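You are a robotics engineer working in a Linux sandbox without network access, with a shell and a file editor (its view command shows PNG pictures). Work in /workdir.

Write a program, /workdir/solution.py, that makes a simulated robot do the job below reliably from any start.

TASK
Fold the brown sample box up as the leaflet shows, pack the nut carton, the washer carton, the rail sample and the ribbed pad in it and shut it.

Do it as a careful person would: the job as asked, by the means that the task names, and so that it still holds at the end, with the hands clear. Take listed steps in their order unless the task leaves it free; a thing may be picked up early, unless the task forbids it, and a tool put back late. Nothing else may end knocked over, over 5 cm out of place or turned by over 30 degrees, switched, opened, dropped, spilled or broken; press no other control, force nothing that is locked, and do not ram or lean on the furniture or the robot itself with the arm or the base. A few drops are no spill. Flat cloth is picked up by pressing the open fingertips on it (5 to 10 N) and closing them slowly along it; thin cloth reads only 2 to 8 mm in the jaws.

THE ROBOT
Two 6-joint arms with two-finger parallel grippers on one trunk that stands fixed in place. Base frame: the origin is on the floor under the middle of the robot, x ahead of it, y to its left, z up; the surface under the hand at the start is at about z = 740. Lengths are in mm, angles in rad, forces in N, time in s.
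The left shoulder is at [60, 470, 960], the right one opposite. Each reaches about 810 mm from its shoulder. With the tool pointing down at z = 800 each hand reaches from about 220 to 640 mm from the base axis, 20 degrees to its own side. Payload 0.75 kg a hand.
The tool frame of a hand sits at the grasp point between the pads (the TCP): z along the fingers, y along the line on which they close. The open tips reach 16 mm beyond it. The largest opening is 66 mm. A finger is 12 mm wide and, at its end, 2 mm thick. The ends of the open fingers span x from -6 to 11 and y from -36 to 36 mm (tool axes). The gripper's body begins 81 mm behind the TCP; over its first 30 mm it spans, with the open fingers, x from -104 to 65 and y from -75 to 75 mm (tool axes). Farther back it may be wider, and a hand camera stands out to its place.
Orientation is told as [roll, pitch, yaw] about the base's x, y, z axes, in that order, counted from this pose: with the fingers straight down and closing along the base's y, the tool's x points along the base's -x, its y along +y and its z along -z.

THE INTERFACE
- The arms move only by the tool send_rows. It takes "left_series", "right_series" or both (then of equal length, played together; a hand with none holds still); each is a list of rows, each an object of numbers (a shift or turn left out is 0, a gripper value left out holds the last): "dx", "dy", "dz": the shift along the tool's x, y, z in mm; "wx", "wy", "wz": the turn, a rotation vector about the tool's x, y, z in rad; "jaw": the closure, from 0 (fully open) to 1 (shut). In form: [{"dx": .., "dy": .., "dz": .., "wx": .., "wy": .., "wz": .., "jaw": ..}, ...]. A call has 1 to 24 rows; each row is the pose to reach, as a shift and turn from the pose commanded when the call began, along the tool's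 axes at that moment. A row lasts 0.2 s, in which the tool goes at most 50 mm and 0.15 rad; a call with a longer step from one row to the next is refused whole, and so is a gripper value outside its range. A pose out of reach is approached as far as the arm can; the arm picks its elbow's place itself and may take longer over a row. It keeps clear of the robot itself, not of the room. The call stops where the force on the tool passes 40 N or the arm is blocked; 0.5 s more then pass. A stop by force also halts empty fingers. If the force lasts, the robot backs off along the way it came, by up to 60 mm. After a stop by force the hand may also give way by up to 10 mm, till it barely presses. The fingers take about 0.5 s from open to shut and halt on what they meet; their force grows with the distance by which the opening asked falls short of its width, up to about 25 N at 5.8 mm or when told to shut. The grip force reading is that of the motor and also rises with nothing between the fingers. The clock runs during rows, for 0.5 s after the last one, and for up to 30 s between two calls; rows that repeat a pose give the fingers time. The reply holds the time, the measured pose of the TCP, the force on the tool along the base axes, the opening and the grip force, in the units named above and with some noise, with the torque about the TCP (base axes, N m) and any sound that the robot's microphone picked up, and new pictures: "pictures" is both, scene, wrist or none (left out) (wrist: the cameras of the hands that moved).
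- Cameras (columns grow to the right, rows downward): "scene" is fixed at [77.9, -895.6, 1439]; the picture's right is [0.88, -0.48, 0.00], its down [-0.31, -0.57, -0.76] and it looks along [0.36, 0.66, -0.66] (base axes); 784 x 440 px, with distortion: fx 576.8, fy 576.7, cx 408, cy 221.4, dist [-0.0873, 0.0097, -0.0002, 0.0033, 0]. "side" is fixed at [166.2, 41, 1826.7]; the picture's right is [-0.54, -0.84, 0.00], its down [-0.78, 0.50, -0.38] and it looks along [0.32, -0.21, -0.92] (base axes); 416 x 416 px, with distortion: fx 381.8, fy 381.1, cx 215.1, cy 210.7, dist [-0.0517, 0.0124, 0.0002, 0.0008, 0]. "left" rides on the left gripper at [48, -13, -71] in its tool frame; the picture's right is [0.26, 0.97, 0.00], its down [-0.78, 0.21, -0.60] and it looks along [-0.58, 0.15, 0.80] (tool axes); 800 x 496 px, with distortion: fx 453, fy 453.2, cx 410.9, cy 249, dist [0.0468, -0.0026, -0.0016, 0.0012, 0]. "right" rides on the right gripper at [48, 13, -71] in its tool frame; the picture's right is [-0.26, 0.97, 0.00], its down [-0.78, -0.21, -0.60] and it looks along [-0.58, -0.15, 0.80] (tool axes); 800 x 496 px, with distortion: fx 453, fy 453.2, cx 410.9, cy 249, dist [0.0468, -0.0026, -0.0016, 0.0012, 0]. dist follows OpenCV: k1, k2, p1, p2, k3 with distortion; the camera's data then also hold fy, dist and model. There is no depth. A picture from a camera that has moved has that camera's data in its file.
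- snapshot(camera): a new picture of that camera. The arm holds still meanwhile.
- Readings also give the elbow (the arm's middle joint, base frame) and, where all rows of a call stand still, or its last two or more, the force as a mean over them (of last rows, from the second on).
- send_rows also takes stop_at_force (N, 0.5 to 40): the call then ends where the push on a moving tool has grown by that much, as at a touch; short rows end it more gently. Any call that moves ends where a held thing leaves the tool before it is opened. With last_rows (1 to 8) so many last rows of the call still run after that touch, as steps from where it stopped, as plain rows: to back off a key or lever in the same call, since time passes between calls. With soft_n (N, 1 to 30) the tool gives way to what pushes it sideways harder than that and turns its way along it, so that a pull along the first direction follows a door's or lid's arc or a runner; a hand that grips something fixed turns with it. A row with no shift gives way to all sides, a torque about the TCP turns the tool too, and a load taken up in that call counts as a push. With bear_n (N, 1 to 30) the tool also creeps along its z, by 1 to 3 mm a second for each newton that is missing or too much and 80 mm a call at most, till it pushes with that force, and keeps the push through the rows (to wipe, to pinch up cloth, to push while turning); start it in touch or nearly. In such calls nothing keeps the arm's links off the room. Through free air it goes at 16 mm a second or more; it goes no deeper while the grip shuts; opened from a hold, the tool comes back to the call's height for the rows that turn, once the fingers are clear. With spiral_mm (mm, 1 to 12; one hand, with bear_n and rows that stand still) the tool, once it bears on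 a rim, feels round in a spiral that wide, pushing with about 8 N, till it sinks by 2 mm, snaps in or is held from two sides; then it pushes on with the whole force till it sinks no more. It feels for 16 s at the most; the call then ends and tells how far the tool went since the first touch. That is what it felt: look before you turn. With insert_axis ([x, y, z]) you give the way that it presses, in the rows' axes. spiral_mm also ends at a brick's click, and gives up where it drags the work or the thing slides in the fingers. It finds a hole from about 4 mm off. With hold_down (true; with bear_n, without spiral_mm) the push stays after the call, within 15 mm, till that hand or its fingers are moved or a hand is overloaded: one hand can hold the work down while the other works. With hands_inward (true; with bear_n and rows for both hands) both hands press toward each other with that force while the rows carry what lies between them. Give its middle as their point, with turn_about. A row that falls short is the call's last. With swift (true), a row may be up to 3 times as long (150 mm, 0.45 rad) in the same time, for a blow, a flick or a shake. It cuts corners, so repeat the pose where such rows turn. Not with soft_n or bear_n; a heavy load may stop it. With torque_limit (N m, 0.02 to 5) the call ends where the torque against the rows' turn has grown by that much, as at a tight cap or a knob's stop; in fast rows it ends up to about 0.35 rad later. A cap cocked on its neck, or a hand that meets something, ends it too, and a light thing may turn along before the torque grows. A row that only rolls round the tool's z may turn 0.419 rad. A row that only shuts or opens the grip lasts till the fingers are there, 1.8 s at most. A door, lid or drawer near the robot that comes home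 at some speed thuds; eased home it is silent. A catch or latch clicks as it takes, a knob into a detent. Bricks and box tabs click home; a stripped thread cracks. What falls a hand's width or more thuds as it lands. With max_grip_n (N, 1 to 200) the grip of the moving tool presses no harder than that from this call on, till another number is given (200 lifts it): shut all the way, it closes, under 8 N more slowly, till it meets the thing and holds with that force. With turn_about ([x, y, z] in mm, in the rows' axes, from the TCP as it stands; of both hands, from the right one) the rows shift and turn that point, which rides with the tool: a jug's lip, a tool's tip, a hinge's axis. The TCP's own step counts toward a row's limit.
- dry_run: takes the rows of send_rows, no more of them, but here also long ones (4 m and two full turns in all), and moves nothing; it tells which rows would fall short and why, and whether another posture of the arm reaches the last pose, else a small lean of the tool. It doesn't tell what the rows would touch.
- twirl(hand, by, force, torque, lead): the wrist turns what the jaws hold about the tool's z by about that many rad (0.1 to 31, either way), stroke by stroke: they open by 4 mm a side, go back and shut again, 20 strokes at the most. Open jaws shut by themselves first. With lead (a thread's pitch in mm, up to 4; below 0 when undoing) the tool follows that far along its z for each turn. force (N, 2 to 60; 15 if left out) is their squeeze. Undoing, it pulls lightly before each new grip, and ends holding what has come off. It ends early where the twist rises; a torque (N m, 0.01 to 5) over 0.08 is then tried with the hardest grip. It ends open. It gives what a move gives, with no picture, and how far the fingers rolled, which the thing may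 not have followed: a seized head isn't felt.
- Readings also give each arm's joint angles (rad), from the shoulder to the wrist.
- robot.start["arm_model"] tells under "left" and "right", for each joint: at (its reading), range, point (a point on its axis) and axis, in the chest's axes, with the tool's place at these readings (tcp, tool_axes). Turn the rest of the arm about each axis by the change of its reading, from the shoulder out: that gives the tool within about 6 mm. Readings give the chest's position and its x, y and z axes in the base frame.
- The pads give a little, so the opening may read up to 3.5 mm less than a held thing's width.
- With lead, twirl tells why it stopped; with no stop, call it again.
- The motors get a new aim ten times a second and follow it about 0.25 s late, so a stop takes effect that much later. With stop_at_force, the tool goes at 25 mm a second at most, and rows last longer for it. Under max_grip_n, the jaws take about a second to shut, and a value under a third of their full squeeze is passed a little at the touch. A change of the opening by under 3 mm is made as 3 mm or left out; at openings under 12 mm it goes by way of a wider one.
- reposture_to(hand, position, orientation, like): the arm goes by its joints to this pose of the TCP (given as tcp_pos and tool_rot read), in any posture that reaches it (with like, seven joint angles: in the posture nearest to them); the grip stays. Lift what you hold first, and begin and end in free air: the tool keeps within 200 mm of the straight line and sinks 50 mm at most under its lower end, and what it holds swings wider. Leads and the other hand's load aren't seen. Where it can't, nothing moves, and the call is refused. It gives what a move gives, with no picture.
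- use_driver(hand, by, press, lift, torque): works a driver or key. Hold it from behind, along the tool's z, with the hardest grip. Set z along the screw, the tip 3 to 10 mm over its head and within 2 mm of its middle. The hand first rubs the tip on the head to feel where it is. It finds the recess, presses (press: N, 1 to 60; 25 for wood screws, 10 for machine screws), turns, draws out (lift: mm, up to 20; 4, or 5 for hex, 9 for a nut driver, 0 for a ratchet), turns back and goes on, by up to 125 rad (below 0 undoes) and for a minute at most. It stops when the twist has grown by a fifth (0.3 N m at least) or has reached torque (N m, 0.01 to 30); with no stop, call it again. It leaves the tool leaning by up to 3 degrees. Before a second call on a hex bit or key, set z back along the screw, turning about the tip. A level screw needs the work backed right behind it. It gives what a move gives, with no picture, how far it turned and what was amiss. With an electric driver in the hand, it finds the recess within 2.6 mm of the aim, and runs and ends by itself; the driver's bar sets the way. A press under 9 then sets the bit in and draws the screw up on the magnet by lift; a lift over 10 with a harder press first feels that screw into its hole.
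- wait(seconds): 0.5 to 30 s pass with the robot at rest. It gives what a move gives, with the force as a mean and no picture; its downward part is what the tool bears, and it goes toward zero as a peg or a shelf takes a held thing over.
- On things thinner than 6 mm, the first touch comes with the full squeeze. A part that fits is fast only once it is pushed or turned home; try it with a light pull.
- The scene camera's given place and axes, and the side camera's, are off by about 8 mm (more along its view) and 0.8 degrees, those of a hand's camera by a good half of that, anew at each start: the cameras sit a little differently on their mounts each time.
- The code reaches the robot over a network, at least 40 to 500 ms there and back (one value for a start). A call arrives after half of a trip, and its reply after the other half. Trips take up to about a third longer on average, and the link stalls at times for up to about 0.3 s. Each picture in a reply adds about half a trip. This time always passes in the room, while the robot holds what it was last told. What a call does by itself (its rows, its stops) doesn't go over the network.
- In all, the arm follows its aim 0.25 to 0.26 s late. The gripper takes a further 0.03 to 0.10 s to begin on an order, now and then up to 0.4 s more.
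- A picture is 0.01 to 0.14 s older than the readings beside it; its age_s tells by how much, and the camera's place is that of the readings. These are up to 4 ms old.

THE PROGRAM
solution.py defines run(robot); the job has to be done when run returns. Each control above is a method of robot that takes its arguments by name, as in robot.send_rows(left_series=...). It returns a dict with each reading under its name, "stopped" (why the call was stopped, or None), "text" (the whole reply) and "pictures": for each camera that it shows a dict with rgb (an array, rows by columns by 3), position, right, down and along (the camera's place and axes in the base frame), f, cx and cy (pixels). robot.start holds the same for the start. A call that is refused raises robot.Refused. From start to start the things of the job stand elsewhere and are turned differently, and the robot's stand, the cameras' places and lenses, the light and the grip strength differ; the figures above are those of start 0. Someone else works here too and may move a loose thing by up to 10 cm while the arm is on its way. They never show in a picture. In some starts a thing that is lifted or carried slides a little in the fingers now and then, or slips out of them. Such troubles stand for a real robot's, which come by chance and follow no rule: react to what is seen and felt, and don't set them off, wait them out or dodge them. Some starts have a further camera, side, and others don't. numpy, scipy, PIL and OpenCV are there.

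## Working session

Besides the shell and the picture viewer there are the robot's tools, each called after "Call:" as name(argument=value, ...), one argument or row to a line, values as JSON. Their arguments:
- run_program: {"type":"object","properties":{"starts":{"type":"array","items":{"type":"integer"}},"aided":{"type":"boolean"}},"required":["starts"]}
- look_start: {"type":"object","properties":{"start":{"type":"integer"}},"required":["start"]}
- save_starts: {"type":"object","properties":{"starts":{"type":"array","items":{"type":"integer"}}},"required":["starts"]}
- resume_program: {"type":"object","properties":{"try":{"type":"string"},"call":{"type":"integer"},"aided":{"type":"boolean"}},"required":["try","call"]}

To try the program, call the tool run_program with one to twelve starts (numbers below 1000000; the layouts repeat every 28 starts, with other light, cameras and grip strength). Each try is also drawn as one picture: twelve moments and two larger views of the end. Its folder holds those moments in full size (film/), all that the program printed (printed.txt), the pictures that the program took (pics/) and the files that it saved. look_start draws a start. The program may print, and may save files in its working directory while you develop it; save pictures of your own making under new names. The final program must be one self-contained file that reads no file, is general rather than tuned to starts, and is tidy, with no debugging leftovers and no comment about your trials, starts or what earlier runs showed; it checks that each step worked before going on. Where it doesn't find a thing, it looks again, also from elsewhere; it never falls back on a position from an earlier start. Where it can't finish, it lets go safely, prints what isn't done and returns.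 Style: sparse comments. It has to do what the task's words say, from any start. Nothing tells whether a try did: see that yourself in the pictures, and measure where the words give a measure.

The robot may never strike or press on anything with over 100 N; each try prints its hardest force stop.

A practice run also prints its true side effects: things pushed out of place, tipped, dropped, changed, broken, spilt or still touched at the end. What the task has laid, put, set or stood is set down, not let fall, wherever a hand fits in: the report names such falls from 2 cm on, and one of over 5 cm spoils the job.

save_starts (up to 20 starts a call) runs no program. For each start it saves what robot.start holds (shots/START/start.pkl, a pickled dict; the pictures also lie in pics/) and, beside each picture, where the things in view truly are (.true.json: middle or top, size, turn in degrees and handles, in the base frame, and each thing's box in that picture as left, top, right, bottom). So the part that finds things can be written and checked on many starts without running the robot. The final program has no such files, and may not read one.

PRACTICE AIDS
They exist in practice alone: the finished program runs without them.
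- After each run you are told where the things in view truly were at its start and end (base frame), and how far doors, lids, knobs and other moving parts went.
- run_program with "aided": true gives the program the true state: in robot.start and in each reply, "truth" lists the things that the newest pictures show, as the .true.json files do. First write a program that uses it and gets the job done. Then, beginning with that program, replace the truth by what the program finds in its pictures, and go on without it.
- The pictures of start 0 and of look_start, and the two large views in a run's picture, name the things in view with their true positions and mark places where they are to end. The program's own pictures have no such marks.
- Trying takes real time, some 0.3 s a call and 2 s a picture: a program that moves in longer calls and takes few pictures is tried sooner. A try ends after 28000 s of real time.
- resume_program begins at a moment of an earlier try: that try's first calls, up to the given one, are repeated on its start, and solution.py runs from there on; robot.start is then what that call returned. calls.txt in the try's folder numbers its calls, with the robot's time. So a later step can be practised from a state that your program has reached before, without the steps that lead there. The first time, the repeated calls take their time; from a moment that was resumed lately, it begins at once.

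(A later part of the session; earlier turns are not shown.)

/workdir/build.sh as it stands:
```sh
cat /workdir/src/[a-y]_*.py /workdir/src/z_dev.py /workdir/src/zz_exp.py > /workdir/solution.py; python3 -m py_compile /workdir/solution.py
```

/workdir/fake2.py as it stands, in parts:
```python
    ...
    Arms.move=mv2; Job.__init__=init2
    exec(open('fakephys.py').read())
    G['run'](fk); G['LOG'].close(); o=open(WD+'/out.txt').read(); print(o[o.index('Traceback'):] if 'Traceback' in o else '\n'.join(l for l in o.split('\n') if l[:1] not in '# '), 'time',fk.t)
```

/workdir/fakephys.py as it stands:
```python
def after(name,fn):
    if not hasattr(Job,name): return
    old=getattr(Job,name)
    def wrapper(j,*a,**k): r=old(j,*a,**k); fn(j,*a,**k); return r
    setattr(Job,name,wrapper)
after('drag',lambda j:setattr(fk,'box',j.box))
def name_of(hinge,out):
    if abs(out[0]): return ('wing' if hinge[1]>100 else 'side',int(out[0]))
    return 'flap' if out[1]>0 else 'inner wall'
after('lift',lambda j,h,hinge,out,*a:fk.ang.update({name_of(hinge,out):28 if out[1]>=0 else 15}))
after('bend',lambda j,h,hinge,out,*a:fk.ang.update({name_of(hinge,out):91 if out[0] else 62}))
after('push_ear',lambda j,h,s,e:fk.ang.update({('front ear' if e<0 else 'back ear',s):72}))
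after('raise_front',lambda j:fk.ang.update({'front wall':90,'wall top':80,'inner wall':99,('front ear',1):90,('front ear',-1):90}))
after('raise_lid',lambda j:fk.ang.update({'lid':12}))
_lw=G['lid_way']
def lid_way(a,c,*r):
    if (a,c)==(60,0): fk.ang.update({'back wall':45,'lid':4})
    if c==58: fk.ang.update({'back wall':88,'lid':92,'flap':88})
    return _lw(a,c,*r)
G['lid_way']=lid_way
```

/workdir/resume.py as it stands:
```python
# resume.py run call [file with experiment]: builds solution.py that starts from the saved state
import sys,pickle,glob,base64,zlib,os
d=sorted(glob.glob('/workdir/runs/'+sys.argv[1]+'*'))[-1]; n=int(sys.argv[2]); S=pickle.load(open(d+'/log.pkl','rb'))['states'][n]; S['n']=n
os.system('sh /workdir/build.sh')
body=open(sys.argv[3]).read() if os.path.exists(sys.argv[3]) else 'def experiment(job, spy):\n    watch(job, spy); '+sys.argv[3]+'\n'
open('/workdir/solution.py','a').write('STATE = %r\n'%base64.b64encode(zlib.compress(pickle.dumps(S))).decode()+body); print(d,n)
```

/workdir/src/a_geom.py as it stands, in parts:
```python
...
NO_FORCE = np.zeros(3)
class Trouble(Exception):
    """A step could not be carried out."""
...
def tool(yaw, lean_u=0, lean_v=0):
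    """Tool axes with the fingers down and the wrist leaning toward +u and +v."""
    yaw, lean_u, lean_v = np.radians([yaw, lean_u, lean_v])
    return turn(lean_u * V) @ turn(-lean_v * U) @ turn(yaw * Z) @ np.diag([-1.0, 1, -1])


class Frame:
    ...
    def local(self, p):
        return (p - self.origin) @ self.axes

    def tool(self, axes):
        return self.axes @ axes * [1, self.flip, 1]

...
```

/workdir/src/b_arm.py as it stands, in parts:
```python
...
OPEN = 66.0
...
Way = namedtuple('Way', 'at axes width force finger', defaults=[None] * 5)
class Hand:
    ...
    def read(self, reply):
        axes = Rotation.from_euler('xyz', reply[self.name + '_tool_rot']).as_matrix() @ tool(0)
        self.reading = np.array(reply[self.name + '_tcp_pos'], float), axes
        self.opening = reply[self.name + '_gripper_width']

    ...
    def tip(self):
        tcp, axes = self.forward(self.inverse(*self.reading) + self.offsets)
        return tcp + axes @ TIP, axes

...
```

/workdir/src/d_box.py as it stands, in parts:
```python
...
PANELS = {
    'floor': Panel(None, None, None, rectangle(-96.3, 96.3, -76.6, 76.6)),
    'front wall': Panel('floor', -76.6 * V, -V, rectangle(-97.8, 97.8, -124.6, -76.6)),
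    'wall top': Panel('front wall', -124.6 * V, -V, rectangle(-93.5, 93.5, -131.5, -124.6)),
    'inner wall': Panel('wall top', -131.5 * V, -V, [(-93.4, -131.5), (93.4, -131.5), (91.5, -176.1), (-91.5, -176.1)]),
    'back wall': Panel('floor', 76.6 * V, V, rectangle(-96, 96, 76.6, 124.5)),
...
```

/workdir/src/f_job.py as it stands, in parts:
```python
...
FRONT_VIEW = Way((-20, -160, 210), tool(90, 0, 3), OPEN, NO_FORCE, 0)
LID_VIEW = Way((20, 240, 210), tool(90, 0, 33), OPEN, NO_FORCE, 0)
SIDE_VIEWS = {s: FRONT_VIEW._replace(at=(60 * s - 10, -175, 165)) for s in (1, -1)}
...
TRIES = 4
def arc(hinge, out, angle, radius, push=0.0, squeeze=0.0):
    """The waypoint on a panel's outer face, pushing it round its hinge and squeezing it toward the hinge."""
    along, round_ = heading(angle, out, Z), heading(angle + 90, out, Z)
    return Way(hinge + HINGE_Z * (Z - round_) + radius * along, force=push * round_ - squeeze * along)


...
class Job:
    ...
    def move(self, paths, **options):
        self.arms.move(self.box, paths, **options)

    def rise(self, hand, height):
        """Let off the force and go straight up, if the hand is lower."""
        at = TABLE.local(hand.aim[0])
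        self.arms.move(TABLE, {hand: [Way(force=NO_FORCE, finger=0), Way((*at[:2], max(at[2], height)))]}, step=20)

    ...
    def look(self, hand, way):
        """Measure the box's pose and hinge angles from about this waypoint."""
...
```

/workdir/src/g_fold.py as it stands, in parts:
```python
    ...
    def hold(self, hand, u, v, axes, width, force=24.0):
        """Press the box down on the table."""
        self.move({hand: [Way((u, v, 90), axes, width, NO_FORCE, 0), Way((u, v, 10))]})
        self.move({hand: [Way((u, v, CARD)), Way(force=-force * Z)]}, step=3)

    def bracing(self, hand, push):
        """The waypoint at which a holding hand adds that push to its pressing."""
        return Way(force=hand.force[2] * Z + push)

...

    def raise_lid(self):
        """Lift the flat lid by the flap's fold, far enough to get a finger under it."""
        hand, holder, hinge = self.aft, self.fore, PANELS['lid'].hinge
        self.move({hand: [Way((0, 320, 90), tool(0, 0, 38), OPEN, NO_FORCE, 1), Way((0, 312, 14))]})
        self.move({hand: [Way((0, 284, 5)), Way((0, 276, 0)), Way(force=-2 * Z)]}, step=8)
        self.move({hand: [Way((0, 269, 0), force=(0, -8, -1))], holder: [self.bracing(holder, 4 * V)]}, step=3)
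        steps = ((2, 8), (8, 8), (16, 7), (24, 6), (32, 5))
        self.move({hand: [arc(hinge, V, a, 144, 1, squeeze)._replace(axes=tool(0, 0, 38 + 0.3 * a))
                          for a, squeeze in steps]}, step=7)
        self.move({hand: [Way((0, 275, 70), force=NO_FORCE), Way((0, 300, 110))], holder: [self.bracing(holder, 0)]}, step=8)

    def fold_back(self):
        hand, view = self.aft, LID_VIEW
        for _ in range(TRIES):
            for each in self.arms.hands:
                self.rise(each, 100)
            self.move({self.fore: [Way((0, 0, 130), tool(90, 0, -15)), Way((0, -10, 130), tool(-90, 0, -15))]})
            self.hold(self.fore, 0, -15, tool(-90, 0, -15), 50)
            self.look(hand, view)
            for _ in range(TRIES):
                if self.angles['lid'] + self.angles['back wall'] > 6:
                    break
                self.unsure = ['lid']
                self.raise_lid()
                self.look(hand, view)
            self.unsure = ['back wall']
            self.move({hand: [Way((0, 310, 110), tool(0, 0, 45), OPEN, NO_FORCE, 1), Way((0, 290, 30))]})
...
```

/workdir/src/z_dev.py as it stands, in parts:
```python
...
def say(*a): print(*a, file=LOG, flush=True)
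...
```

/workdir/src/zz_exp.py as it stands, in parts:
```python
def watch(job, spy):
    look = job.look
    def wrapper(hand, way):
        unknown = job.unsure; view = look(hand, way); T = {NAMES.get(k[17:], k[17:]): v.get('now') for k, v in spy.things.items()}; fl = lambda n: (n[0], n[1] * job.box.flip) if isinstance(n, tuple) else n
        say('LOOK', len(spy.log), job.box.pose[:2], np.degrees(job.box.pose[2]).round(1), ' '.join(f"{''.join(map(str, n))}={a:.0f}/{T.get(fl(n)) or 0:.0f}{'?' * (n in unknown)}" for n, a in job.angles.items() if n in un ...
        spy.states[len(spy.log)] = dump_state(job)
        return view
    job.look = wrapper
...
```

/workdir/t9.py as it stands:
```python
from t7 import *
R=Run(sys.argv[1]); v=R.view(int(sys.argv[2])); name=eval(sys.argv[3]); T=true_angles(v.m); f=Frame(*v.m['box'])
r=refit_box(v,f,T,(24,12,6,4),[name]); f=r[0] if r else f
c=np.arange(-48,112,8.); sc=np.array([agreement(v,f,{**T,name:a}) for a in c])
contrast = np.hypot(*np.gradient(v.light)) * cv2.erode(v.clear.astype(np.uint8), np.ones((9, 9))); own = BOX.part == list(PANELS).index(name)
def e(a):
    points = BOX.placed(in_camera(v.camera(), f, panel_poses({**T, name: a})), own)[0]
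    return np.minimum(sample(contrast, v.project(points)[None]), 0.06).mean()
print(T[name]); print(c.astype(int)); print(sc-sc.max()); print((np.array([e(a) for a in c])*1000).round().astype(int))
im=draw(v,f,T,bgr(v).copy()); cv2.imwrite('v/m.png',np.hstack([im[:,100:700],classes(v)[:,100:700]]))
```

Call:
resume_program(
  try="047_start3",
  call=233,
  aided=true,
)

```text
start 3: the program ran to its end; ended at 1043 s after 184 calls; force stops 0; side effects: none; picture: runs/048_start3/film.png
truly, at the start (base frame, mm): brown sample box middle [390.0, -62.0, 741.0], turned 6.0 degrees; nut carton middle [319.0, 375.0, 749.0], turned 110.0 degrees; brown sample box inside top [389.0, -60.0, 743.0], turned 6.0 degrees; washer carton middle [584.0, 323.0, 749.0], turned -28.0 degrees; rail sample middle [486.0, -370.0, 750.0], turned 75.0 degrees; ribbed pad middle [588.0, -308.0, 749.0], turned -89.0 degrees; brown sample box wall top middle [403.0, -189.0, 741.0], turned to -0.0 degrees (shut 90.0, open 0.0); brown sample box inner wall middle [406.0, -216.0, 741.0], turned to 0.0 degrees (shut 90.0, open 0.0); brown sample box front wall middle [400.0, -162.0, 741.0], turned to -0.0 degrees (shut 90.0, open 0.0); brown sample box left front ear middle [281.0, -177.0, 741.0], turned to -0.0 degrees (shut 90.0, open 0.0); brown sample box left side middle [270.0, -75.0, 741.0], turned to 0.0 degrees (shut 90.0, open 0.0); brown sample box right front ear middle [520.0, -151.0, 741.0], turned to -0.0 degrees (shut 90.0, open 0.0); brown sample box lid middle [369.0, 133.0, 741.0], turned to 0.0 degrees (shut 90.0, open 0.0); brown sample box left lid wing middle [259.0, 125.0, 741.0], turned to 0.0 degrees (shut 90.0, open 0.0); brown sample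 box lid flap middle [359.0, 224.0, 741.0], turned to 0.0 degrees (shut 90.0, open 0.0); brown sample box right side middle [510.0, -49.0, 741.0], turned to 0.0 degrees (shut 90.0, open 0.0)
truly, at the end (base frame, mm): brown sample box middle [407.0, -62.0, 741.0], turned -9.0 degrees; nut carton middle [319.0, 375.0, 749.0], turned 110.0 degrees; brown sample box inside top [408.0, -61.0, 743.0], turned -9.0 degrees; washer carton middle [584.0, 323.0, 749.0], turned -28.0 degrees; rail sample middle [486.0, -370.0, 750.0], turned 75.0 degrees; ribbed pad middle [588.0, -308.0, 749.0], turned -89.0 degrees; brown sample box wall top middle [395.0, -135.0, 790.0], turned to 80.5 degrees (shut 90.0, open 0.0); brown sample box front wall middle [395.0, -138.0, 766.0], turned to 89.5 degrees (shut 90.0, open 0.0); brown sample box inner wall middle [396.0, -131.0, 767.0], turned to 98.5 degrees (shut 90.0, open 0.0); brown sample box left front ear middle [328.0, -124.0, 766.0], turned to 89.6 degrees (shut 90.0, open 0.0); brown sample box right front ear middle [462.0, -146.0, 766.0], turned to 89.6 degrees (shut 90.0, open 0.0); brown sample box lid flap middle [453.0, 219.0, 757.0], turned to 27.5 degrees (shut 90.0, open 0.0); brown sample box left side middle [312.0, -47.0, 766.0], turned to 88.7 degrees (shut 90.0, open 0.0); brown sample box right lid wing middle [527.0, 119.0, 764.0], turned to 99.1 degrees (shut 90.0, open 0.0); brown sample box left lid wing middle [347.0, 149.0, 764.0], turned to 86.1 degrees (shut 90.0, open 0.0); brown sample box right side middle [503.0, -78.0, 766.0], turned to 88.7 degrees (shut 90.0, open 0.0)
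truly, parts that move: brown sample box wall top turns from 90 (shut) to 0 (open) degrees: -0 at the start, -0 to 97.7 on the way, 80.5 at the end; brown sample box inner wall turns from 90 (shut) to 0 (open) degrees: 0 at the start, 0 to 107.7 on the way, 98.5 at the end; brown sample box front wall turns from 90 (shut) to 0 (open) degrees: -0 at the start, -0 to 91.3 on the way, 89.5 at the end; brown sample box left front ear turns from 90 (shut) to 0 (open) degrees: -0 at the start, -36.6 to 152.1 on the way, 89.6 at the end; brown sample box left side turns from 90 (shut) to 0 (open) degrees: 0 at the start, 0 to 148.6 on the way, 88.7 at the end; brown sample box right front ear turns from 90 (shut) to 0 (open) degrees: -0 at the start, -15.7 to 142 on the way, 89.6 at the end; brown sample box lid turns from 90 (shut) to 0 (open) degrees: 0 at the start, -3 to 11.7 on the way, -3 at the end; brown sample box left lid wing turns from 90 (shut) to 0 (open) degrees: 0 at the start, 0 to 146.6 on the way, 86.1 at the end
```

```bash
cd /workdir; cut -c1-170 runs/048_start3/out.txt | grep -v -E "rise:|look:" | head -50; grep -n "^def " exp_b.py
```

```text
      truth box [404, -59, 742] -8/0, nut [319, 375, 749] 110/0, washer [584, 323, 749] -28/0, rail [486, -370, 750] 75/0, ribbed [588, -308, 749] -89/0, right back ear=8
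STEP 5 fold_back 233
      truth box [404, -57, 742] -8/0, wall top=80
      truth front wall=90, right front ear=90, left front ear=90
#237 fold_back:1341 t=557.8 r [ -0. -10. 131.] lag [-0.3 -0.1  1.3] w40.3
#238 hold:1147 t=559.3 r [  0. -15.  11.] lag [ 0.1 -0.5  1. ] w50.4
      truth box [404, -57, 741] -8/0
#239 hold:1148 t=562.1 r [  0. -15.   4.] lag [-0.6 -1.3 -0.9] w50.2
LOOK 241 [406.9 -50.7] -7.1 
#242 raise_lid:1328 t=567.9 l [ -0. 312.  14.] lag [ 0.9 -2.5  1. ] w65.9
#243 raise_lid:1329 t=569.8 l [  0. 276.   0.] lag [-1.1 -1.2 -0.9] w65.7
      truth box [404, -58, 741] -8/0, lid=3
#244 raise_lid:1330 t=571.0 l [ -0. 269.   0.] lag [ -4.6 -14.4   1.8] w65.9 | r [  1. -17.   4.] lag [-0.4 -1.6 -0.9] w50.2
      truth box [404, -57, 741] -8/0, lid=12
#245 raise_lid:1332 t=574.5 l [ -0. 247.  77.] lag [ -9.8 -16.4   0.5] w65.9
#246 raise_lid:1334 t=577.0 l [  0. 300. 111.] lag [-1.  -2.   0.6] w65.9 | r [  1. -17.   4.] lag [-0.6 -1.4 -1. ] w50.2
LOOK 248 [406.7 -50.6] -7.0 lid=0/12?
      truth lid=-2
#249 raise_lid:1328 t=586.5 l [ -0. 312.  14.] lag [ 0.8 -1.7  1. ] w65.9
      truth box [404, -58, 741] -8/0
#250 raise_lid:1329 t=588.5 l [  0. 276.   0.] lag [-1.1 -0.7 -0.7] w65.9
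      truth lid=1
#251 raise_lid:1330 t=589.7 l [  0. 269.   0.] lag [ -4.1 -15.5   2.7] w65.9 | r [  1. -17.   4.] lag [-0.4 -1.7 -1.1] w50.2
      truth lid=11
#252 raise_lid:1332 t=593.0 l [  0. 247.  77.] lag [-10.7 -16.   -1.5] w65.9
      truth back wall=2
#253 raise_lid:1334 t=595.6 l [ -0. 300. 111.] lag [-0.8 -1.9 -1.2] w65.9 | r [  1. -17.   4.] lag [-0.5 -1.5 -1. ] w50.2
LOOK 255 [407.  -50.8] -6.9 lid=1/11?
      truth lid=-2
#256 raise_lid:1328 t=605.0 l [ -0. 312.  14.] lag [ 0.  -1.8  1.7] w65.9
#257 raise_lid:1329 t=607.0 l [  0. 276.   0.] lag [-1.4 -1.9 -0.8] w65.9
      truth lid=0
#258 raise_lid:1330 t=608.1 l [ -0. 269.   0.] lag [ -3.8 -14.4   2.2] w65.9 | r [  0. -17.   4.] lag [-0.5 -1.7 -1. ] w50.2
      truth lid=11
#259 raise_lid:1332 t=611.5 l [  0. 247.  77.] lag [-11.2 -16.3  -0.5] w65.9
      truth box [404, -57, 741] -8/0
#260 raise_lid:1334 t=614.1 l [ -0. 300. 111.] lag [-1.  -2.6 -1.3] w65.9 | r [  0. -17.   4.] lag [-0.4 -1.4 -1. ] w50.4
LOOK 262 [407.1 -50.8] -6.9 lid=1/11?
      truth lid=-2
#263 raise_lid:1328 t=623.5 l [ -0. 312.  14.] lag [ 0.6 -1.   1. ] w65.9
#264 raise_lid:1329 t=625.5 l [ -0. 276.   0.] lag [-0.3 -1.3 -0.7] w65.9
      truth box [404, -58, 741] -8/0, lid=0
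#265 raise_lid:1330 t=626.6 l [  0. 269.   0.] lag [ -4.9 -15.7   3.1] w65.9 | r [  0. -17.   4.] lag [-0.4 -1.7 -1. ] w50.4
      truth box [404, -57, 741] -8/0, lid=10
#266 raise_lid:1332 t=630.0 l [  0. 247.  77.] lag [-10.3 -15.5   0.3] w65.9
#267 raise_lid:1334 t=632.6 l [  0. 300. 111.] lag [-1.5 -2.   0. ] w65.9 | r [  0. -17.   4.] lag [-0.5 -1.4 -1. ] w50.4
LOOK 269 [407.3 -50.6] -6.8 lid=2/10?
      truth box [404, -58, 741] -8/0, lid=-2
#270 fold_back:1351 t=642.2 l [  0. 290.  31.] lag [ 0.7 -1.1  2.8] w65.7
      truth box [407, -62, 741] -10/0, lid flap=24
2:def arcpt(o,n,a,r,Fr=0,Ft=0,**k):
5:def lift(b,h,o,n,L,R,f,top=60,P=10,M=2):
12:def side(b,s):
24:def ear(b,h,s,e,R,f):
42:def hold(b,h,p,R,w,F=22):
45:def curl(a,b_,c,back=0):
48:def setexp(b,a,c): b.exp.update({'front wall':a,'wall top':c/2,'inner wall':c/2})
49:def front(b):
80:def wing(b,s):
89:def back(b):
107:def lidpt(b,a,c,r=118,F=1):
112:def flappt(b,c,t,F,r=22):
115:def back2(b):
153:def vee(b,c,t,F):
156:def shut(b):
173:def run(robot):
```

```bash
cd /workdir; sed -n 89,172p exp_b.py | cut -c1-260; python3 t9.py 048 248 "'lid'"
```

```text
def back(b):
    ear(b,'left',1,1,tool(90,3,30),-1)
    ear(b,'left',-1,1,tool(90,-3,30),1)
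    b.move(right=[W(w=30,F=(0,0,0))],hold=2,tag='open')
    b.move(right=[W((0,-73,90)),W((0,0,130),tool(90,0,-20),50)],left=[W((-60,200,130)),W((100,250,100),tool(90,0,22),f=0)],tag='swap')
    b.move(right=[W((0,154,90),tool(90,0,-36),40)],tag='swap2')
    hold(b,'right',(0,154),tool(90,0,-36),40,24)
    wing(b,1); wing(b,-1)
    n=np.array([0,1.,0]); o=np.array([0,267.6,0])
    b.move(left=[W((0,280,80),tool(0,0,12))],tag='to flap')
    lift(b,'left',o[:2],n[:2],39.3,tool(0,0,8),1)
    b.exp['lid flap']=28
    b.move(left=[W(o+n*46+Z*26,tool(0,0,22),30)]+[W(o+n*u+Z*z) for u,z in ((46,7),(36,7),(29,13),(19,23))],step=6,tag='under')
    b.exp['lid flap']=115
    b.move(left=[arcpt(o,n,a,29,0,3) for a in np.linspace(65,115,5)],step=5,tag='over',pictures='both')
    b.exp['lid flap']=65
    b.move(left=[arcpt(o,n,a,29) for a in np.linspace(100,45,4)]+[W((0,305,25),tool(0,0,30),66)],step=10,tag='off',pictures='both')
dv=lambda x:np.array([0,np.cos(np.radians(x)),np.sin(np.radians(x))])
def lidpt(b,a,c,r=118,F=1):
    b.exp.update({'back wall':a,'lid':c}); n=np.array([0,1.,0]); o=n*76.6+48*dv(a)
    w=arcpt(o,n,a+c,143 if a+c<45 else r,0,F)
    if a+c<45: w['p']=w['p']-(143-r)*dv(45)
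    return w
def flappt(b,c,t,F,r=22):
    b.exp.update({'lid':c,'lid flap':t}); n=np.array([0,1.,0])
    return arcpt(n*76.6+48*Z+143.1*dv(90+c),n,90+c+t,r,0,F)
def back2(b):
    b.setbox((404.5,-41,-8))
    b.move(left=[W((0,300,80)),W((-100,250,100),tool(90,0,22),f=0)],tag='again')
    wing(b,-1)
    b.move(left=[W((0,320,90),tool(0,0,38),f=1)],tag='to lid')
    b.move(right=[W(F=(0,0,0)),W((0,154,100)),W((0,0,130),tool(90,0,-15)),W((0,-10,130),tool(-90,0,-15))],tag='swap3')
    hold(b,'right',(0,-15),tool(-90,0,-15),50,24)
    n=np.array([0,1.,0]); o=np.array([0,124.5,0])
    b.move(left=[W((0,300,50)),W((0,280,10)),W((0,276,0)),W(F=(0,0,-2))],step=8,tag='down')
    b.move(left=[W((0,269,0),F=(0,-8,-1))],right=[W(F=(0,4,-24))],step=3,tag='push',pictures='wrist')
    b.exp['lid']=25
    b.move(left=[arcpt(o,n,a,144,p,1,R=tool(0,0,38+a*.3)) for a,p in ((2,8),(8,8),(16,7),(24,6),(32,5))],step=7,tag='raise',pictures='both')
    b.exp['lid']=12
    b.move(left=[W((0,275,70),F=(0,0,0)),W((0,285,30),tool(0,0,45)),W((0,270,5)),W((0,248,8))],right=[W(F=(0,0,-24))],step=8,tag='under',pictures='both')
    b.move(left=[lidpt(b,a,c,120) for a,c in ((15,16),(30,16),(45,16),(60,16))],step=10,tag='raise60',pictures='both')
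    b.move(left=[lidpt(b,a,c,120) for a,c in ((75,16),(85,17),(90,18))],step=10,tag='raise90',pictures='both')
    b.move(left=[lidpt(b,a,c,120,0) for a,c in ((75,10),(60,0))]+[W((0,235,195))],step=12,tag='release',pictures='both')
    b.exp['back wall']=45
    b.move(left=[W((0,260,190),tool(90,0,55),50,f=0),W((0,225,110))],step=12,tag='release2',pictures='both')
    b.setbox((402.5,-49,-8))
    b.move(right=[W(F=(0,0,0)),W((0,-15,80)),W((0,-70,80),tool(-90,0,-35),60),W((0,-70,56))],tag='front hold')
    b.move(right=[W((0,-70,51),F=(0,0,-12))],step=3,tag='front hold2',pictures='both')
    P=lambda a,c,r:dict(lidpt(b,a,c,r),R=tool(90,0,55-max(0,c-10)*.15))
    b.move(left=[P(*x) for x in ((50,8,122),(70,10,122),(85,12,110),(90,30,85))],step=10,tag='shut30',pictures='both')
    b.move(left=[P(90,42,70),P(90,54,60)],step=6,tag='shut54',pictures='both')
    b.move(right=[W(F=(0,0,0)),W((0,-85,62)),W((0,-130,95)),W((0,-130,150),tool(0,0,-10),42,f=1)],tag='leave',pictures='both')
    b.move(left=[P(90,58,60)],step=8,tag='shut60',pictures='both')
    b.move(right=[vee(b,50,62,0),vee(b,60,62,0)],step=6,tag='catch',pictures='both')
    b.move(left=[W((0,40,100),F=(0,0,0)),W((0,100,70),tool(90,0,35)),W((0,100,38))],tag='behind',pictures='both')
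    b.move(left=[W((0,81,38),F=(0,-1,0))],step=4,tag='behind2',pictures='both')
    for c,t,F in ((63,80,1),(66,95,2),(70,105,2.5),(75,105,2.5),(79,102,2.5)):
        b.move(right=[vee(b,c,t,F)],left=[W(F=(0,-F-.5,0))],step=3,turn=.07,tag=f'tuck{c}',pictures='both')
    b.move(right=[W((0,-44,74),tool(0,0,-12),48,(0,0,-1))],left=[W(F=(0,-1,0))],step=10,tag='over lid',pictures='both')
    b.exp.update({'lid':90,'lid flap':90})
    b.move(right=[W((0,-46,51),F=(0,0,-5))],step=4,tag='press',pictures='both'); b.rec(b.robot.wait(seconds=10))
    b.move(right=[W(F=(0,0,0)),W((0,-60,110)),W((0,-150,150))],step=10,tag='up',pictures='both')
    b.move(left=[W((0,100,45),F=(0,0,0)),W((0,150,150))],step=10,tag='done',pictures='both')
    b.rec(b.robot.wait(seconds=30)); b.snap('side')
def vee(b,c,t,F):
    up=lidpt(b,90,c,123)['p']; lo=flappt(b,c,t,0,24)['p']; d=up-lo
    return W(up,tool(0,0,-np.degrees(np.arctan2(d[2],d[1]))),np.linalg.norm(d),(0,F,-.5),1)
def shut(b):
    n=np.array([0,1.,0]); o=np.array([0,76.6,0]); o2=o+48*Z
    b.move(right=[W(F=(0,0,0)),W((0,0,80)),W((0,-76,80),tool(-90,0,-35),50),W((0,-76,56))],tag='front hold')
    b.move(right=[W((0,-75,50),F=(0,0,-18))],step=3,tag='front hold2')
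    b.exp['back wall']=90
    b.move(left=[arcpt(o,n,a,172,0,1) for a in (52,66,78,90)],step=12,tag='shut0',pictures='both')
    b.exp['lid']=40
    b.move(left=[arcpt(o2,n,a,124,0,1.5) for a in (100,110,120,130)],step=10,tag='shut1',pictures='both')
    b.exp['lid']=60
    b.move(left=[arcpt(o2,n,a,124,0,1.5,R=tool(0,0,40),w=30) for a in (140,150)],step=8,tag='shut2',pictures='both')
    b.move(right=[W(F=(0,0,0)),W((0,-85,65)),W((0,-180,100))],tag='leave')
    b.exp['lid']=75
    b.move(left=[arcpt(o2,n,a,124,0,1.5) for a in (158,166)],step=5,tag='shut3',pictures='both')
    b.exp['lid']=90
    b.move(left=[arcpt(o2,n,a,124,0,3) for a in (173,180)],step=5,tag='shut4',pictures='both')
    b.move(left=[arcpt(o2,n,181,124,0,10)],step=5,tag='shut5',pictures='both'); b.rec(b.robot.wait(seconds=20))
    b.move(left=[W(F=(0,0,0)),W((0,-40,110)),W((0,100,200))],step=10,tag='done',pictures='both')
11.7
[-48 -40 -32 -24 -16  -8   0   8  16  24  32  40  48  56  64  72  80  88  96 104]
[-23554 -18781 -14075  -9370  -4903   -860      0  -3351  -9031 -16349 -26871 -38406 -52626 -65077 -78645 -84506 -80849 -77353 -75172 -74124]
[16 17 18 19 23 33 37 28 21 17 16 17 16 14 13 11 10  8  8  7]
```

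View /workdir/v/m.png

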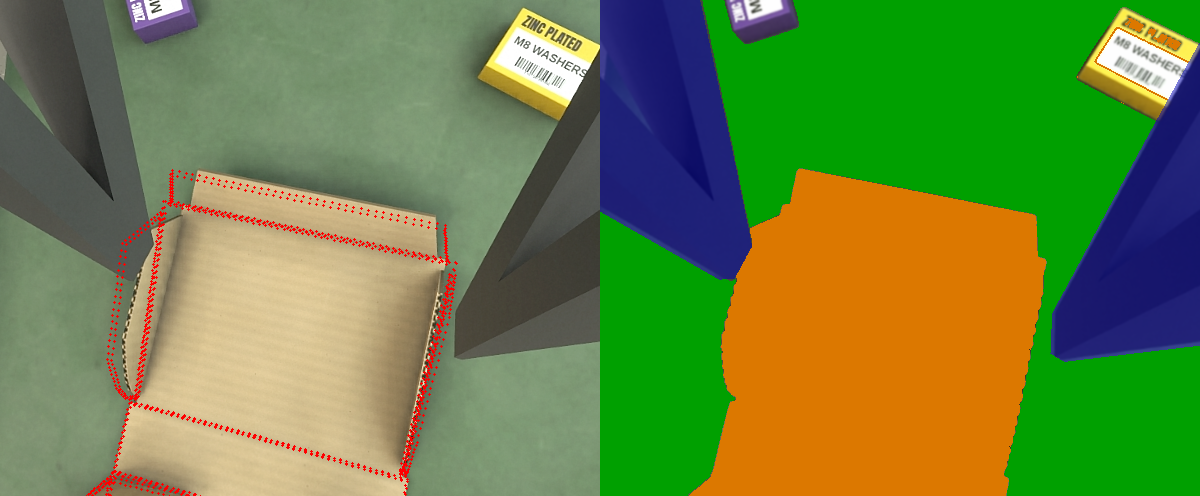

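```bash
cd /workdir; python3 - <<'E'
s=open('src/g_fold.py').read()
i=s.index("    def raise_lid"); j=s.index("    def shut")
s=s[:i]+'''    def raise_lid(self):
        """Slide a finger under the flap's fold, and stand the back wall up by the lid."""
        hand, holder = self.aft, self.fore
        self.move({hand: [Way((0, 325, 200), tool(0, 0, 38), OPEN, NO_FORCE, 1), Way((0, 320, 90)), Way((0, 312, 14))]})
        self.move({hand: [Way((0, 284, 5)), Way((0, 276, 0)), Way(force=-2 * Z)]}, step=8)
        self.move({hand: [Way((0, 266, 0), force=(0, -6, -1))], holder: [self.bracing(holder, 4 * V)]}, step=3)
        self.move({hand: [Way((0, 250, 5), tool(0, 0, 45), force=NO_FORCE)], holder: [self.bracing(holder, 0)]}, step=4)
        self.move({hand: [lid_way(wall, 17, 120) for wall in (5, 15, 30, 45, 60, 75, 85, 90)]}, step=10)
        self.move({hand: [lid_way(75, 10, 120, 0), lid_way(60, 0, 120, 0), Way((0, 235, 195)), Way((0, 330, 225))]}, step=12)

    def fold_back(self):
        for each in self.arms.hands:
            self.rise(each, 100)
        for _ in range(TRIES):
            if self.angles['back wall'] > 28:
                return
            self.move({self.fore: [Way((0, 0, 130), tool(90, 0, -15)), Way((0, -10, 130), tool(-90, 0, -15))]})
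            self.hold(self.fore, 0, -15, tool(-90, 0, -15), 50)
            self.look(self.aft, LID_VIEW)
            self.unsure = ['back wall']
            self.raise_lid()
            self.rise(self.fore, 100)
            self.look(self.fore, FRONT_VIEW)
        raise Trouble('the back wall does not stay up')

'''+s[j:]
open('src/g_fold.py','w').write(s)
s=open('fakephys.py').read()
s=s.replace("after('raise_lid',lambda j:fk.ang.update({'lid':12}))\n","")
open('fakephys.py','w').write(s)
E
python3 resume.py 047 233 "steps(job, spy, 5)"
```

```text
/workdir/runs/047_start3 233
```

Call:
resume_program(
  try="047_start3",
  call=233,
  aided=true,
)

```text
start 3: the program ran to its end; ended at 795 s after 115 calls; force stops 0; side effects: none; picture: runs/049_start3/film.png
truly, at the start (base frame, mm): brown sample box middle [390.0, -62.0, 741.0], turned 6.0 degrees; nut carton middle [319.0, 375.0, 749.0], turned 110.0 degrees; brown sample box inside top [389.0, -60.0, 743.0], turned 6.0 degrees; washer carton middle [584.0, 323.0, 749.0], turned -28.0 degrees; rail sample middle [486.0, -370.0, 750.0], turned 75.0 degrees; ribbed pad middle [588.0, -308.0, 749.0], turned -89.0 degrees; brown sample box wall top middle [403.0, -189.0, 741.0], turned to -0.0 degrees (shut 90.0, open 0.0); brown sample box inner wall middle [406.0, -216.0, 741.0], turned to 0.0 degrees (shut 90.0, open 0.0); brown sample box front wall middle [400.0, -162.0, 741.0], turned to -0.0 degrees (shut 90.0, open 0.0); brown sample box left front ear middle [281.0, -177.0, 741.0], turned to -0.0 degrees (shut 90.0, open 0.0); brown sample box left side middle [270.0, -75.0, 741.0], turned to 0.0 degrees (shut 90.0, open 0.0); brown sample box right front ear middle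 [520.0, -151.0, 741.0], turned to -0.0 degrees (shut 90.0, open 0.0); brown sample box lid middle [369.0, 133.0, 741.0], turned to 0.0 degrees (shut 90.0, open 0.0); brown sample box left lid wing middle [259.0, 125.0, 741.0], turned to 0.0 degrees (shut 90.0, open 0.0); brown sample box lid flap middle [359.0, 224.0, 741.0], turned to 0.0 degrees (shut 90.0, open 0.0); brown sample box right side middle [510.0, -49.0, 741.0], turned to 0.0 degrees (shut 90.0, open 0.0)
truly, at the end (base frame, mm): brown sample box middle [405.0, -61.0, 741.0], turned -8.0 degrees; nut carton middle [456.0, -41.0, 752.0], turned -96.0 degrees; washer carton middle [363.0, -30.0, 752.0], turned -98.0 degrees; rail sample middle [406.0, -48.0, 753.0], turned 82.0 degrees; ribbed pad middle [360.0, -81.0, 761.0], turned -8.0 degrees; brown sample box wall top middle [394.0, -134.0, 790.0], turned to 80.4 degrees (shut 90.0, open 0.0); brown sample box front wall middle [394.0, -137.0, 766.0], turned to 89.5 degrees (shut 90.0, open 0.0); brown sample box inner wall middle [395.0, -130.0, 767.0], turned to 98.7 degrees (shut 90.0, open 0.0); brown sample box lid flap middle [395.0, -126.0, 765.0], turned to 86.7 degrees (shut 90.0, open 0.0); brown sample box back wall middle [416.0, 15.0, 766.0], turned to 88.8 degrees (shut 90.0, open 0.0); brown sample box lid middle [406.0, -55.0, 787.0], turned to 93.3 degrees (shut 90.0, open 0.0); brown sample box left back ear middle [346.0, 22.0, 766.0], turned to 89.5 degrees (shut 90.0, open 0.0); brown sample box right back ear middle [484.0, 2.0, 766.0], turned to 89.5 degrees (shut 90.0, open 0.0); brown sample box left lid wing middle [314.0, -44.0, 769.0], turned to 87.8 degrees (shut 90.0, open 0.0); brown sample box left side middle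 [309.0, -47.0, 766.0], turned to 89.5 degrees (shut 90.0, open 0.0); brown sample box right lid wing middle [493.0, -70.0, 769.0], turned to 99.4 degrees (shut 90.0, open 0.0)
truly, parts that move: brown sample box wall top turns from 90 (shut) to 0 (open) degrees: -0 at the start, -0 to 80.4 on the way, 80.4 at the end; brown sample box inner wall turns from 90 (shut) to 0 (open) degrees: 0 at the start, 0 to 98.8 on the way, 98.7 at the end; brown sample box front wall turns from 90 (shut) to 0 (open) degrees: -0 at the start, -0 to 90 on the way, 89.5 at the end; brown sample box left front ear turns from 90 (shut) to 0 (open) degrees: -0 at the start, -0 to 89.6 on the way, 89.6 at the end; brown sample box left side turns from 90 (shut) to 0 (open) degrees: 0 at the start, 0 to 89.5 on the way, 89.5 at the end; brown sample box right front ear turns from 90 (shut) to 0 (open) degrees: -0 at the start, -0 to -0 on the way, -0 at the end; brown sample box lid turns from 90 (shut) to 0 (open) degrees: 0 at the start, 0 to 93.3 on the way, 93.3 at the end; brown sample box left lid wing turns from 90 (shut) to 0 (open) degrees: 0 at the start, 0 to 87.8 on the way, 87.8 at the end
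```

```bash
cd /workdir; cut -c1-170 runs/049_start3/out.txt | grep -v -E "rise:|look:|travel|approach" | tail -n +7
```

```text
      truth box [404, -57, 741] -8/0
#239 hold:1148 t=562.0 r [  0. -15.   4.] lag [-0.1 -1.1 -1.2] w50.2
LOOK 241 [406.9 -50.2] -7.1 
#242 raise_lid:1328 t=568.1 l [ -0. 312.  14.] lag [-1.3 -2.2  0.7] w65.9
#243 raise_lid:1329 t=570.1 l [  0. 276.   0.] lag [-0.8 -1.  -0.8] w65.9
      truth lid=2
#244 raise_lid:1330 t=571.5 l [ -0. 266.   0.] lag [-3.2 -9.4  1.4] w65.9 | r [  1. -18.   4.] lag [-0.1 -1.3 -1.3] w50.2
#245 raise_lid:1331 t=572.8 l [  0. 250.   6.] lag [ 0.5 -2.1  1.1] w65.9 | r [  1. -18.   4.] lag [-0.1 -1.2 -1.2] w50.2
      truth lid=12, back wall=67
      truth lid=15, back wall=90, left back ear=90, right back ear=90
#247 raise_lid:1332 t=580.5 l [  0.  43. 165.] lag [ 0.1  1.5 -0.9] w65.9
      truth back wall=36, left back ear=87, right back ear=84, lid=1
#249 raise_lid:1333 t=587.3 l [  0. 330. 226.] lag [-1.1  0.9 -0.1] w65.9
      truth inner wall=99
LOOK 253 [408.  -47.7] -7.3 back wall=40/36?
STEP 6 <lambda> 253
#261 pack:1078 t=610.7 r [  -0. -260.  170.] lag [-1.5 -0.4 -0.7] w65.4
#262 grip:984 t=613.4 l [316. 379.   8.] lag [-0.5 -2.1 -1.1] w65.9
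      truth nut [319, 376, 749] 110/0
#263 grip:985 t=615.4 l [316. 379.   8.] lag [-0.2 -1.9 -1.4] w41.0
      truth nut [318, 376, 788] 110/0
#264 grip:987 t=616.8 l [316. 379.  46.] lag [-0.9 -1.9 -0.8] w41.0
      truth nut [396, 150, 966] -6/18
      truth nut [455, -38, 832] -97/10
      truth nut [455, -37, 765] -96/10
#267 set_down:997 t=628.3 l [45. 29. 24.] lag [-0.2 -1.4 -0.1] w41.0
      truth box [405, -58, 741] -8/0, nut [456, -38, 758] -96/10
#268 set_down:998 t=629.8 l [45. 29. 12.] lag [ 0.5 -2.4  4.7] w41.0
      truth nut [456, -39, 752] -96/0
#269 set_down:999 t=631.4 l [45. 29. 12.] lag [-0.5 -1.1 -0.7] w51.1
#270 set_down:1000 t=633.5 l [45. 29. 82.] lag [ 0.4 -0.1  0.4] w51.1
#271 pack:1085 t=637.5 l [-30. 330. 227.] lag [ 1.2 -1.1  0.7] w51.1
LOOK 273 [408.3 -51.1] -6.6 back wall=42/35
STEP 7 <lambda> 273
#280 pack:1078 t=650.8 r [   0. -260.  170.] lag [-0.6 -1.  -1.1] w65.4
#281 grip:984 t=653.8 l [575. 333.   8.] lag [-1.7 -2.7 -1. ] w65.9
      truth washer [583, 320, 750] -28/0
#282 grip:985 t=655.7 l [575. 333.   8.] lag [-0.7 -2.8 -0.5] w41.0
      truth washer [582, 320, 787] -28/0
#283 grip:987 t=657.1 l [575. 333.  46.] lag [-1.5 -2.1 -1.2] w41.0
      truth washer [374, -10, 963] -93/1
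      truth washer [364, -28, 830] -98/1
      truth washer [365, -29, 763] -97/1
#286 set_down:997 t=666.2 l [-45.  29.  23.] lag [-1.3 -1.1 -0.2] w41.0
      truth box [406, -59, 741] -8/0, washer [366, -29, 753] -97/1
#287 set_down:998 t=667.7 l [-45.  29.  11.] lag [ 0.3 -1.5  1.7] w41.0
      truth washer [366, -29, 752] -97/0
#288 set_down:999 t=669.3 l [-45.  29.  11.] lag [-1.1  0.3 -3.1] w51.1
#289 set_down:1000 t=671.4 l [-45.  29.  81.] lag [-0.2  0.5  0.2] w51.1
#290 pack:1085 t=675.4 l [-30. 330. 227.] lag [-0.4 -2.3  0.4] w51.1
LOOK 292 [408.4 -48.7] -7.0 wing1=105/99
STEP 8 <lambda> 292
#298 grip:984 t=687.4 r [ 496. -361.    8.] lag [-0.9  1.8 -2.6] w65.4
      truth rail [482, -368, 750] 72/0
#299 grip:985 t=689.8 r [ 496. -361.    8.] lag [-2.3  3.8 -4. ] w19.6
      truth rail [482, -369, 789] 72/0
#300 grip:987 t=691.2 r [ 496. -361.   46.] lag [-2.6  3.2 -3. ] w19.6
      truth rail [405, -47, 833] 81/1
      truth rail [406, -45, 769] 82/1
#302 set_down:997 t=696.9 r [ 0. 14. 23.] lag [-0.6  0.6  0.2] w19.6
      truth rail [405, -46, 754] 82/1
#303 set_down:998 t=698.5 r [ 0. 14. 11.] lag [-1.4 -1.  -3. ] w19.6
      truth box [405, -59, 741] -8/0, washer [363, -29, 752] -98/0, rail [405, -46, 753] 82/0
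#304 set_down:999 t=700.0 r [ 0. 14. 11.] lag [-1.4 -2.1 -4.1] w29.6
#305 set_down:1000 t=702.2 r [ 0. 14. 81.] lag [-0.1  0.5  1.8] w29.6
LOOK 307 [407.5 -50.4] -7.0 
STEP 9 <lambda> 307
      truth leaflet [769, -82, 873] -92/0
#313 grip:984 t=713.2 r [ 593. -296.    6.] lag [-1.4  1.4 -1.4] w65.9
      truth ribbed [588, -306, 749] -90/0
#314 grip:985 t=715.4 r [ 593. -296.    6.] lag [-3.2 -0.1 -4.2] w40.7
      truth ribbed [589, -305, 790] -90/0
#315 grip:987 t=716.7 r [ 593. -296.   44.] lag [-1.2  0.7 -1. ] w40.7
      truth ribbed [359, -79, 834] -10/1
      truth ribbed [361, -77, 771] -10/1
#317 set_down:997 t=722.2 r [-42. -31.  21.] lag [1.7 0.4 3.3] w40.7
      truth box [406, -57, 741] -8/0, nut [456, -37, 752] -96/0, washer [364, -27, 752] -98/0, rail [406, -44, 753] 82/0, ribbed [363, -77, 765] -8/20
#318 set_down:998 t=724.3 r [-42. -31.   9.] lag [3.9 1.9 5.7] w41.2
      truth rail [406, -44, 753] 83/0, ribbed [362, -77, 762] -8/29
#319 set_down:999 t=725.9 r [-42. -31.   9.] lag [-0.1 -0.4 -1.3] w51.1
      truth ribbed [361, -77, 762] -8/28
#320 set_down:1000 t=728.0 r [-42. -31.  79.] lag [ 0.3 -0.6  0.4] w51.1
      truth left front ear=90
LOOK 322 [408.5 -47.3] -7.0 
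STEP 10 shut 322
LOOK 324 [409.2 -47.4] -7.2 
#326 shut:1358 t=739.4 l [ -0. 228.  84.] lag [-3.8 -1.7  1.7] w51.1 | r [ -0. -70.  59.] lag [ 0.3 -1.7  0.3] w60.0
#327 shut:1360 t=741.0 r [ -0. -70.  53.] lag [-0.7 -4.2 -1.1] w60.0
      truth lid=17, back wall=90
      truth lid=26, right back ear=90
#329 shut:1361 t=747.5 l [ -0.  35. 127.] lag [1.6 1.8 1.2] w50.9
      truth lid=48, left back ear=90
#330 shut:1362 t=749.5 l [ 0. 29. 89.] lag [ 0.2 -1.3  3.3] w51.1
      truth nut [457, -37, 752] -96/0, rail [407, -44, 753] 83/0
#331 shut:1363 t=754.5 r [   0. -130.  150.] lag [ 0.5 -2.   0.3] w42.9
      truth lid=54
#332 shut:1365 t=755.5 l [-0. 26. 86.] lag [ 0.2 -1.3  0.9] w51.1
      truth lid=57
      truth washer [364, -26, 752] -98/0, lid=59
#334 shut:1366 t=761.7 r [  0. -29. 112.] lag [-0.1 -1.   2.4] w40.1
#335 shut:1367 t=763.4 l [  0. 100.  40.] lag [ 0.3 -2.4  1.7] w51.1
      truth washer [364, -27, 752] -98/0, ribbed [361, -78, 762] -8/28
#336 shut:1368 t=765.0 l [ 0. 81. 40.] lag [ 0.7 -0.9  0. ] w51.1
      truth lid flap=80, lid=62
#337 shut:1370 t=766.5 r [ -0. -32. 106.] lag [-0.1 -0.2  1.9] w37.2 | l [ 0. 81. 40.] lag [ 1.1 -1.2  0.2] w51.1
      truth lid flap=97, lid=65
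#338 shut:1370 t=768.2 r [  0. -35. 101.] lag [-0.1 -0.1  1.9] w31.7 | l [ 0. 81. 40.] lag [ 1.1 -1.4  0.2] w51.1
      truth lid flap=107, lid=69
#339 shut:1370 t=769.6 r [ -0. -39.  93.] lag [-0.1 -0.4  0.6] w29.1 | l [ 0. 81. 40.] lag [ 2.6 -1.7  1.2] w51.1
      truth lid=74
#340 shut:1370 t=771.0 r [ -0. -42.  83.] lag [ 0.2 -0.2  0.9] w29.1 | l [ 0. 81. 40.] lag [ 2.5 -1.6  1.1] w51.1
      truth rail [407, -45, 753] 83/0, lid=78
#341 shut:1370 t=772.3 r [ -0. -44.  74.] lag [0.1 0.6 0.7] w29.3 | l [ 0. 81. 40.] lag [ 2.5 -1.7  1. ] w51.1
      truth box [405, -61, 741] -8/0, nut [456, -41, 752] -96/0, washer [363, -30, 752] -98/0, rail [406, -47, 753] 82/0, ribbed [360, -81, 762] -8/28, lid flap=94, back 
#342 shut:1371 t=774.1 r [  0. -44.  74.] lag [-1.4  2.4  0.9] w47.9 | l [ 0. 81. 40.] lag [-0.1 -2.8  0.4] w51.1
      truth lid flap=88, lid=92
#343 shut:1372 t=775.9 r [  0. -46.  51.] lag [-1.6 -0.8 -1.7] w47.9
      truth rail [406, -48, 753] 82/0, ribbed [360, -81, 761] -8/28
#345 shut:1374 t=790.0 l [ -0. 250. 152.] lag [ 0.4 -1.9  1.3] w51.1
      truth lid flap=87, lid=93
LOOK 348 [409.1 -51.4] -7.4 lid=92/93? back ear1=83/90
```

View /workdir/runs/049_start3/film.png

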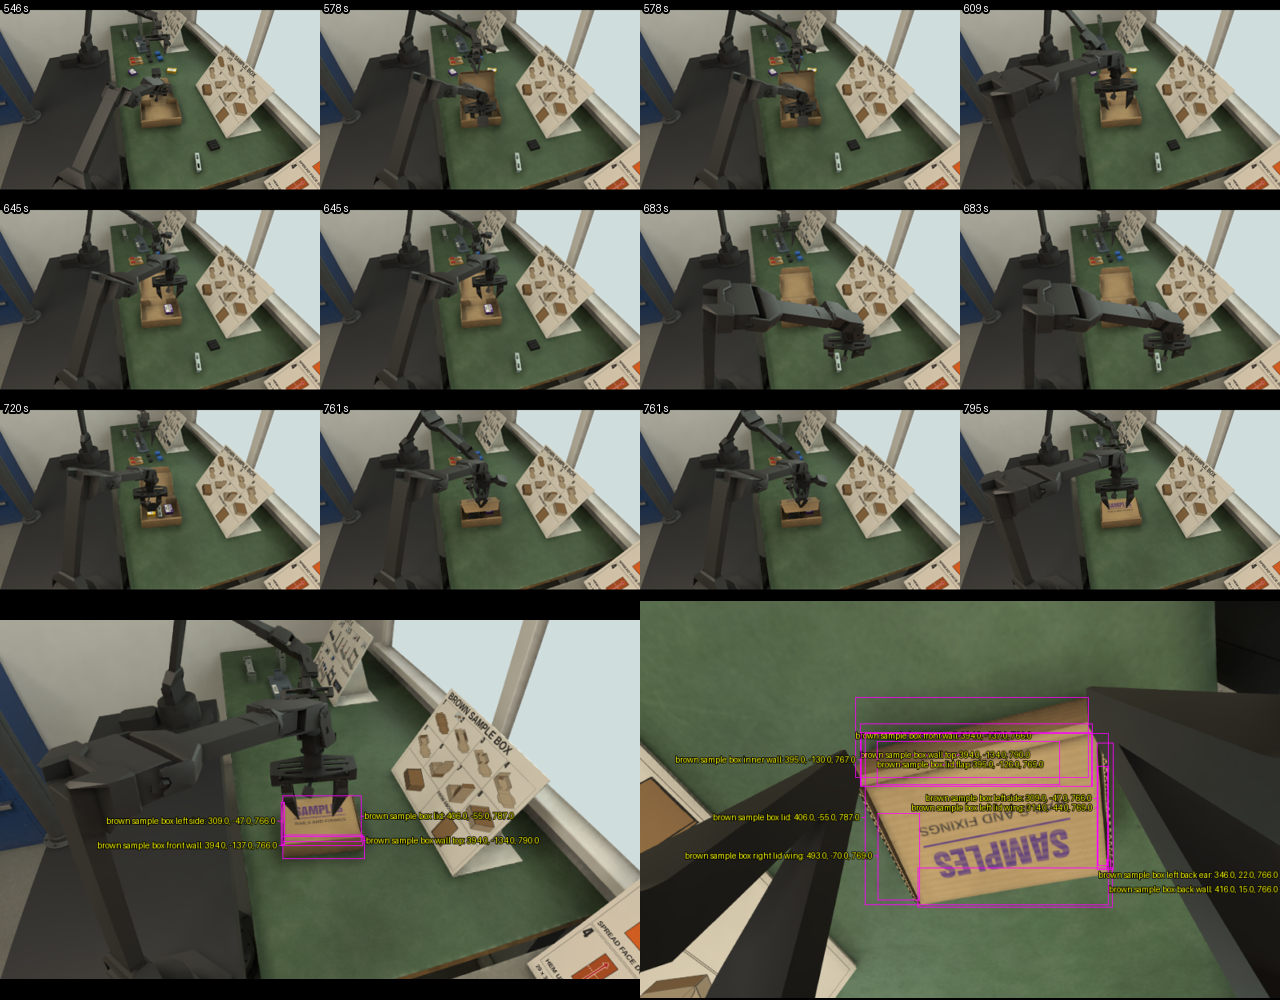

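```bash
cd /workdir; cat > e1.py <<'E'
def experiment(job, spy):
    watch(job, spy); self = job; hand = job.fore; holder = job.aft; s = -1; out = s * U; length = 48.6
    hinge = PANELS['side', s].hinge - 5 * V; edge = hinge + length * out
    def ang(): return spy.things['brown sample box left side']['now']
    self.look(hand, SIDE_VIEWS[s])
    for lu, lv, sq, dn in ((6,-22,10,2),(6,-22,10,2),(12,-22,10,2),(12,-22,10,2),(6,-10,10,2),(6,-10,10,2),(12,-10,10,2),(12,-10,10,2),(6,-22,14,2),(6,-22,14,2),(0,-10,10,2),(18,-10,8,2),(18,-10,8,2)):
        axes = tool(90, lu * s, lv); o = []
        self.move({hand: [Way(edge + 6 * out + 40 * Z, axes, OPEN, NO_FORCE, -s), Way(edge + 6 * out + 10 * Z)]})
        self.move({hand: [Way(edge + 4 * out), Way(force=-3 * Z)]}, step=3)
        self.move({hand: [Way(edge, force=-sq * out - dn * Z)], holder: [self.bracing(holder, sq / 2 * out)]}, step=2)
        def st():
            p, R = hand.tip(); q = self.box.local(p + R[:, 1] * hand.finger * hand.width / 2); o.append(f'{ang():.0f}@{q[0]:.0f},{q[1]:.0f},{q[2]:.1f}')
        st()
        for a in (5, 11):
            self.move({hand: [arc(hinge, out, a, length, min(a / 10, 2), sq)]}, step=4); st()
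        self.move({hand: [Way(edge + 8 * out + 8 * Z, force=NO_FORCE)], holder: [self.bracing(holder, 0)]}, step=8)
        say('TRY', lu, lv, sq, dn, *o)
E
python3 resume.py 047 69 e1.py
```

```text
/workdir/runs/047_start3 69
```

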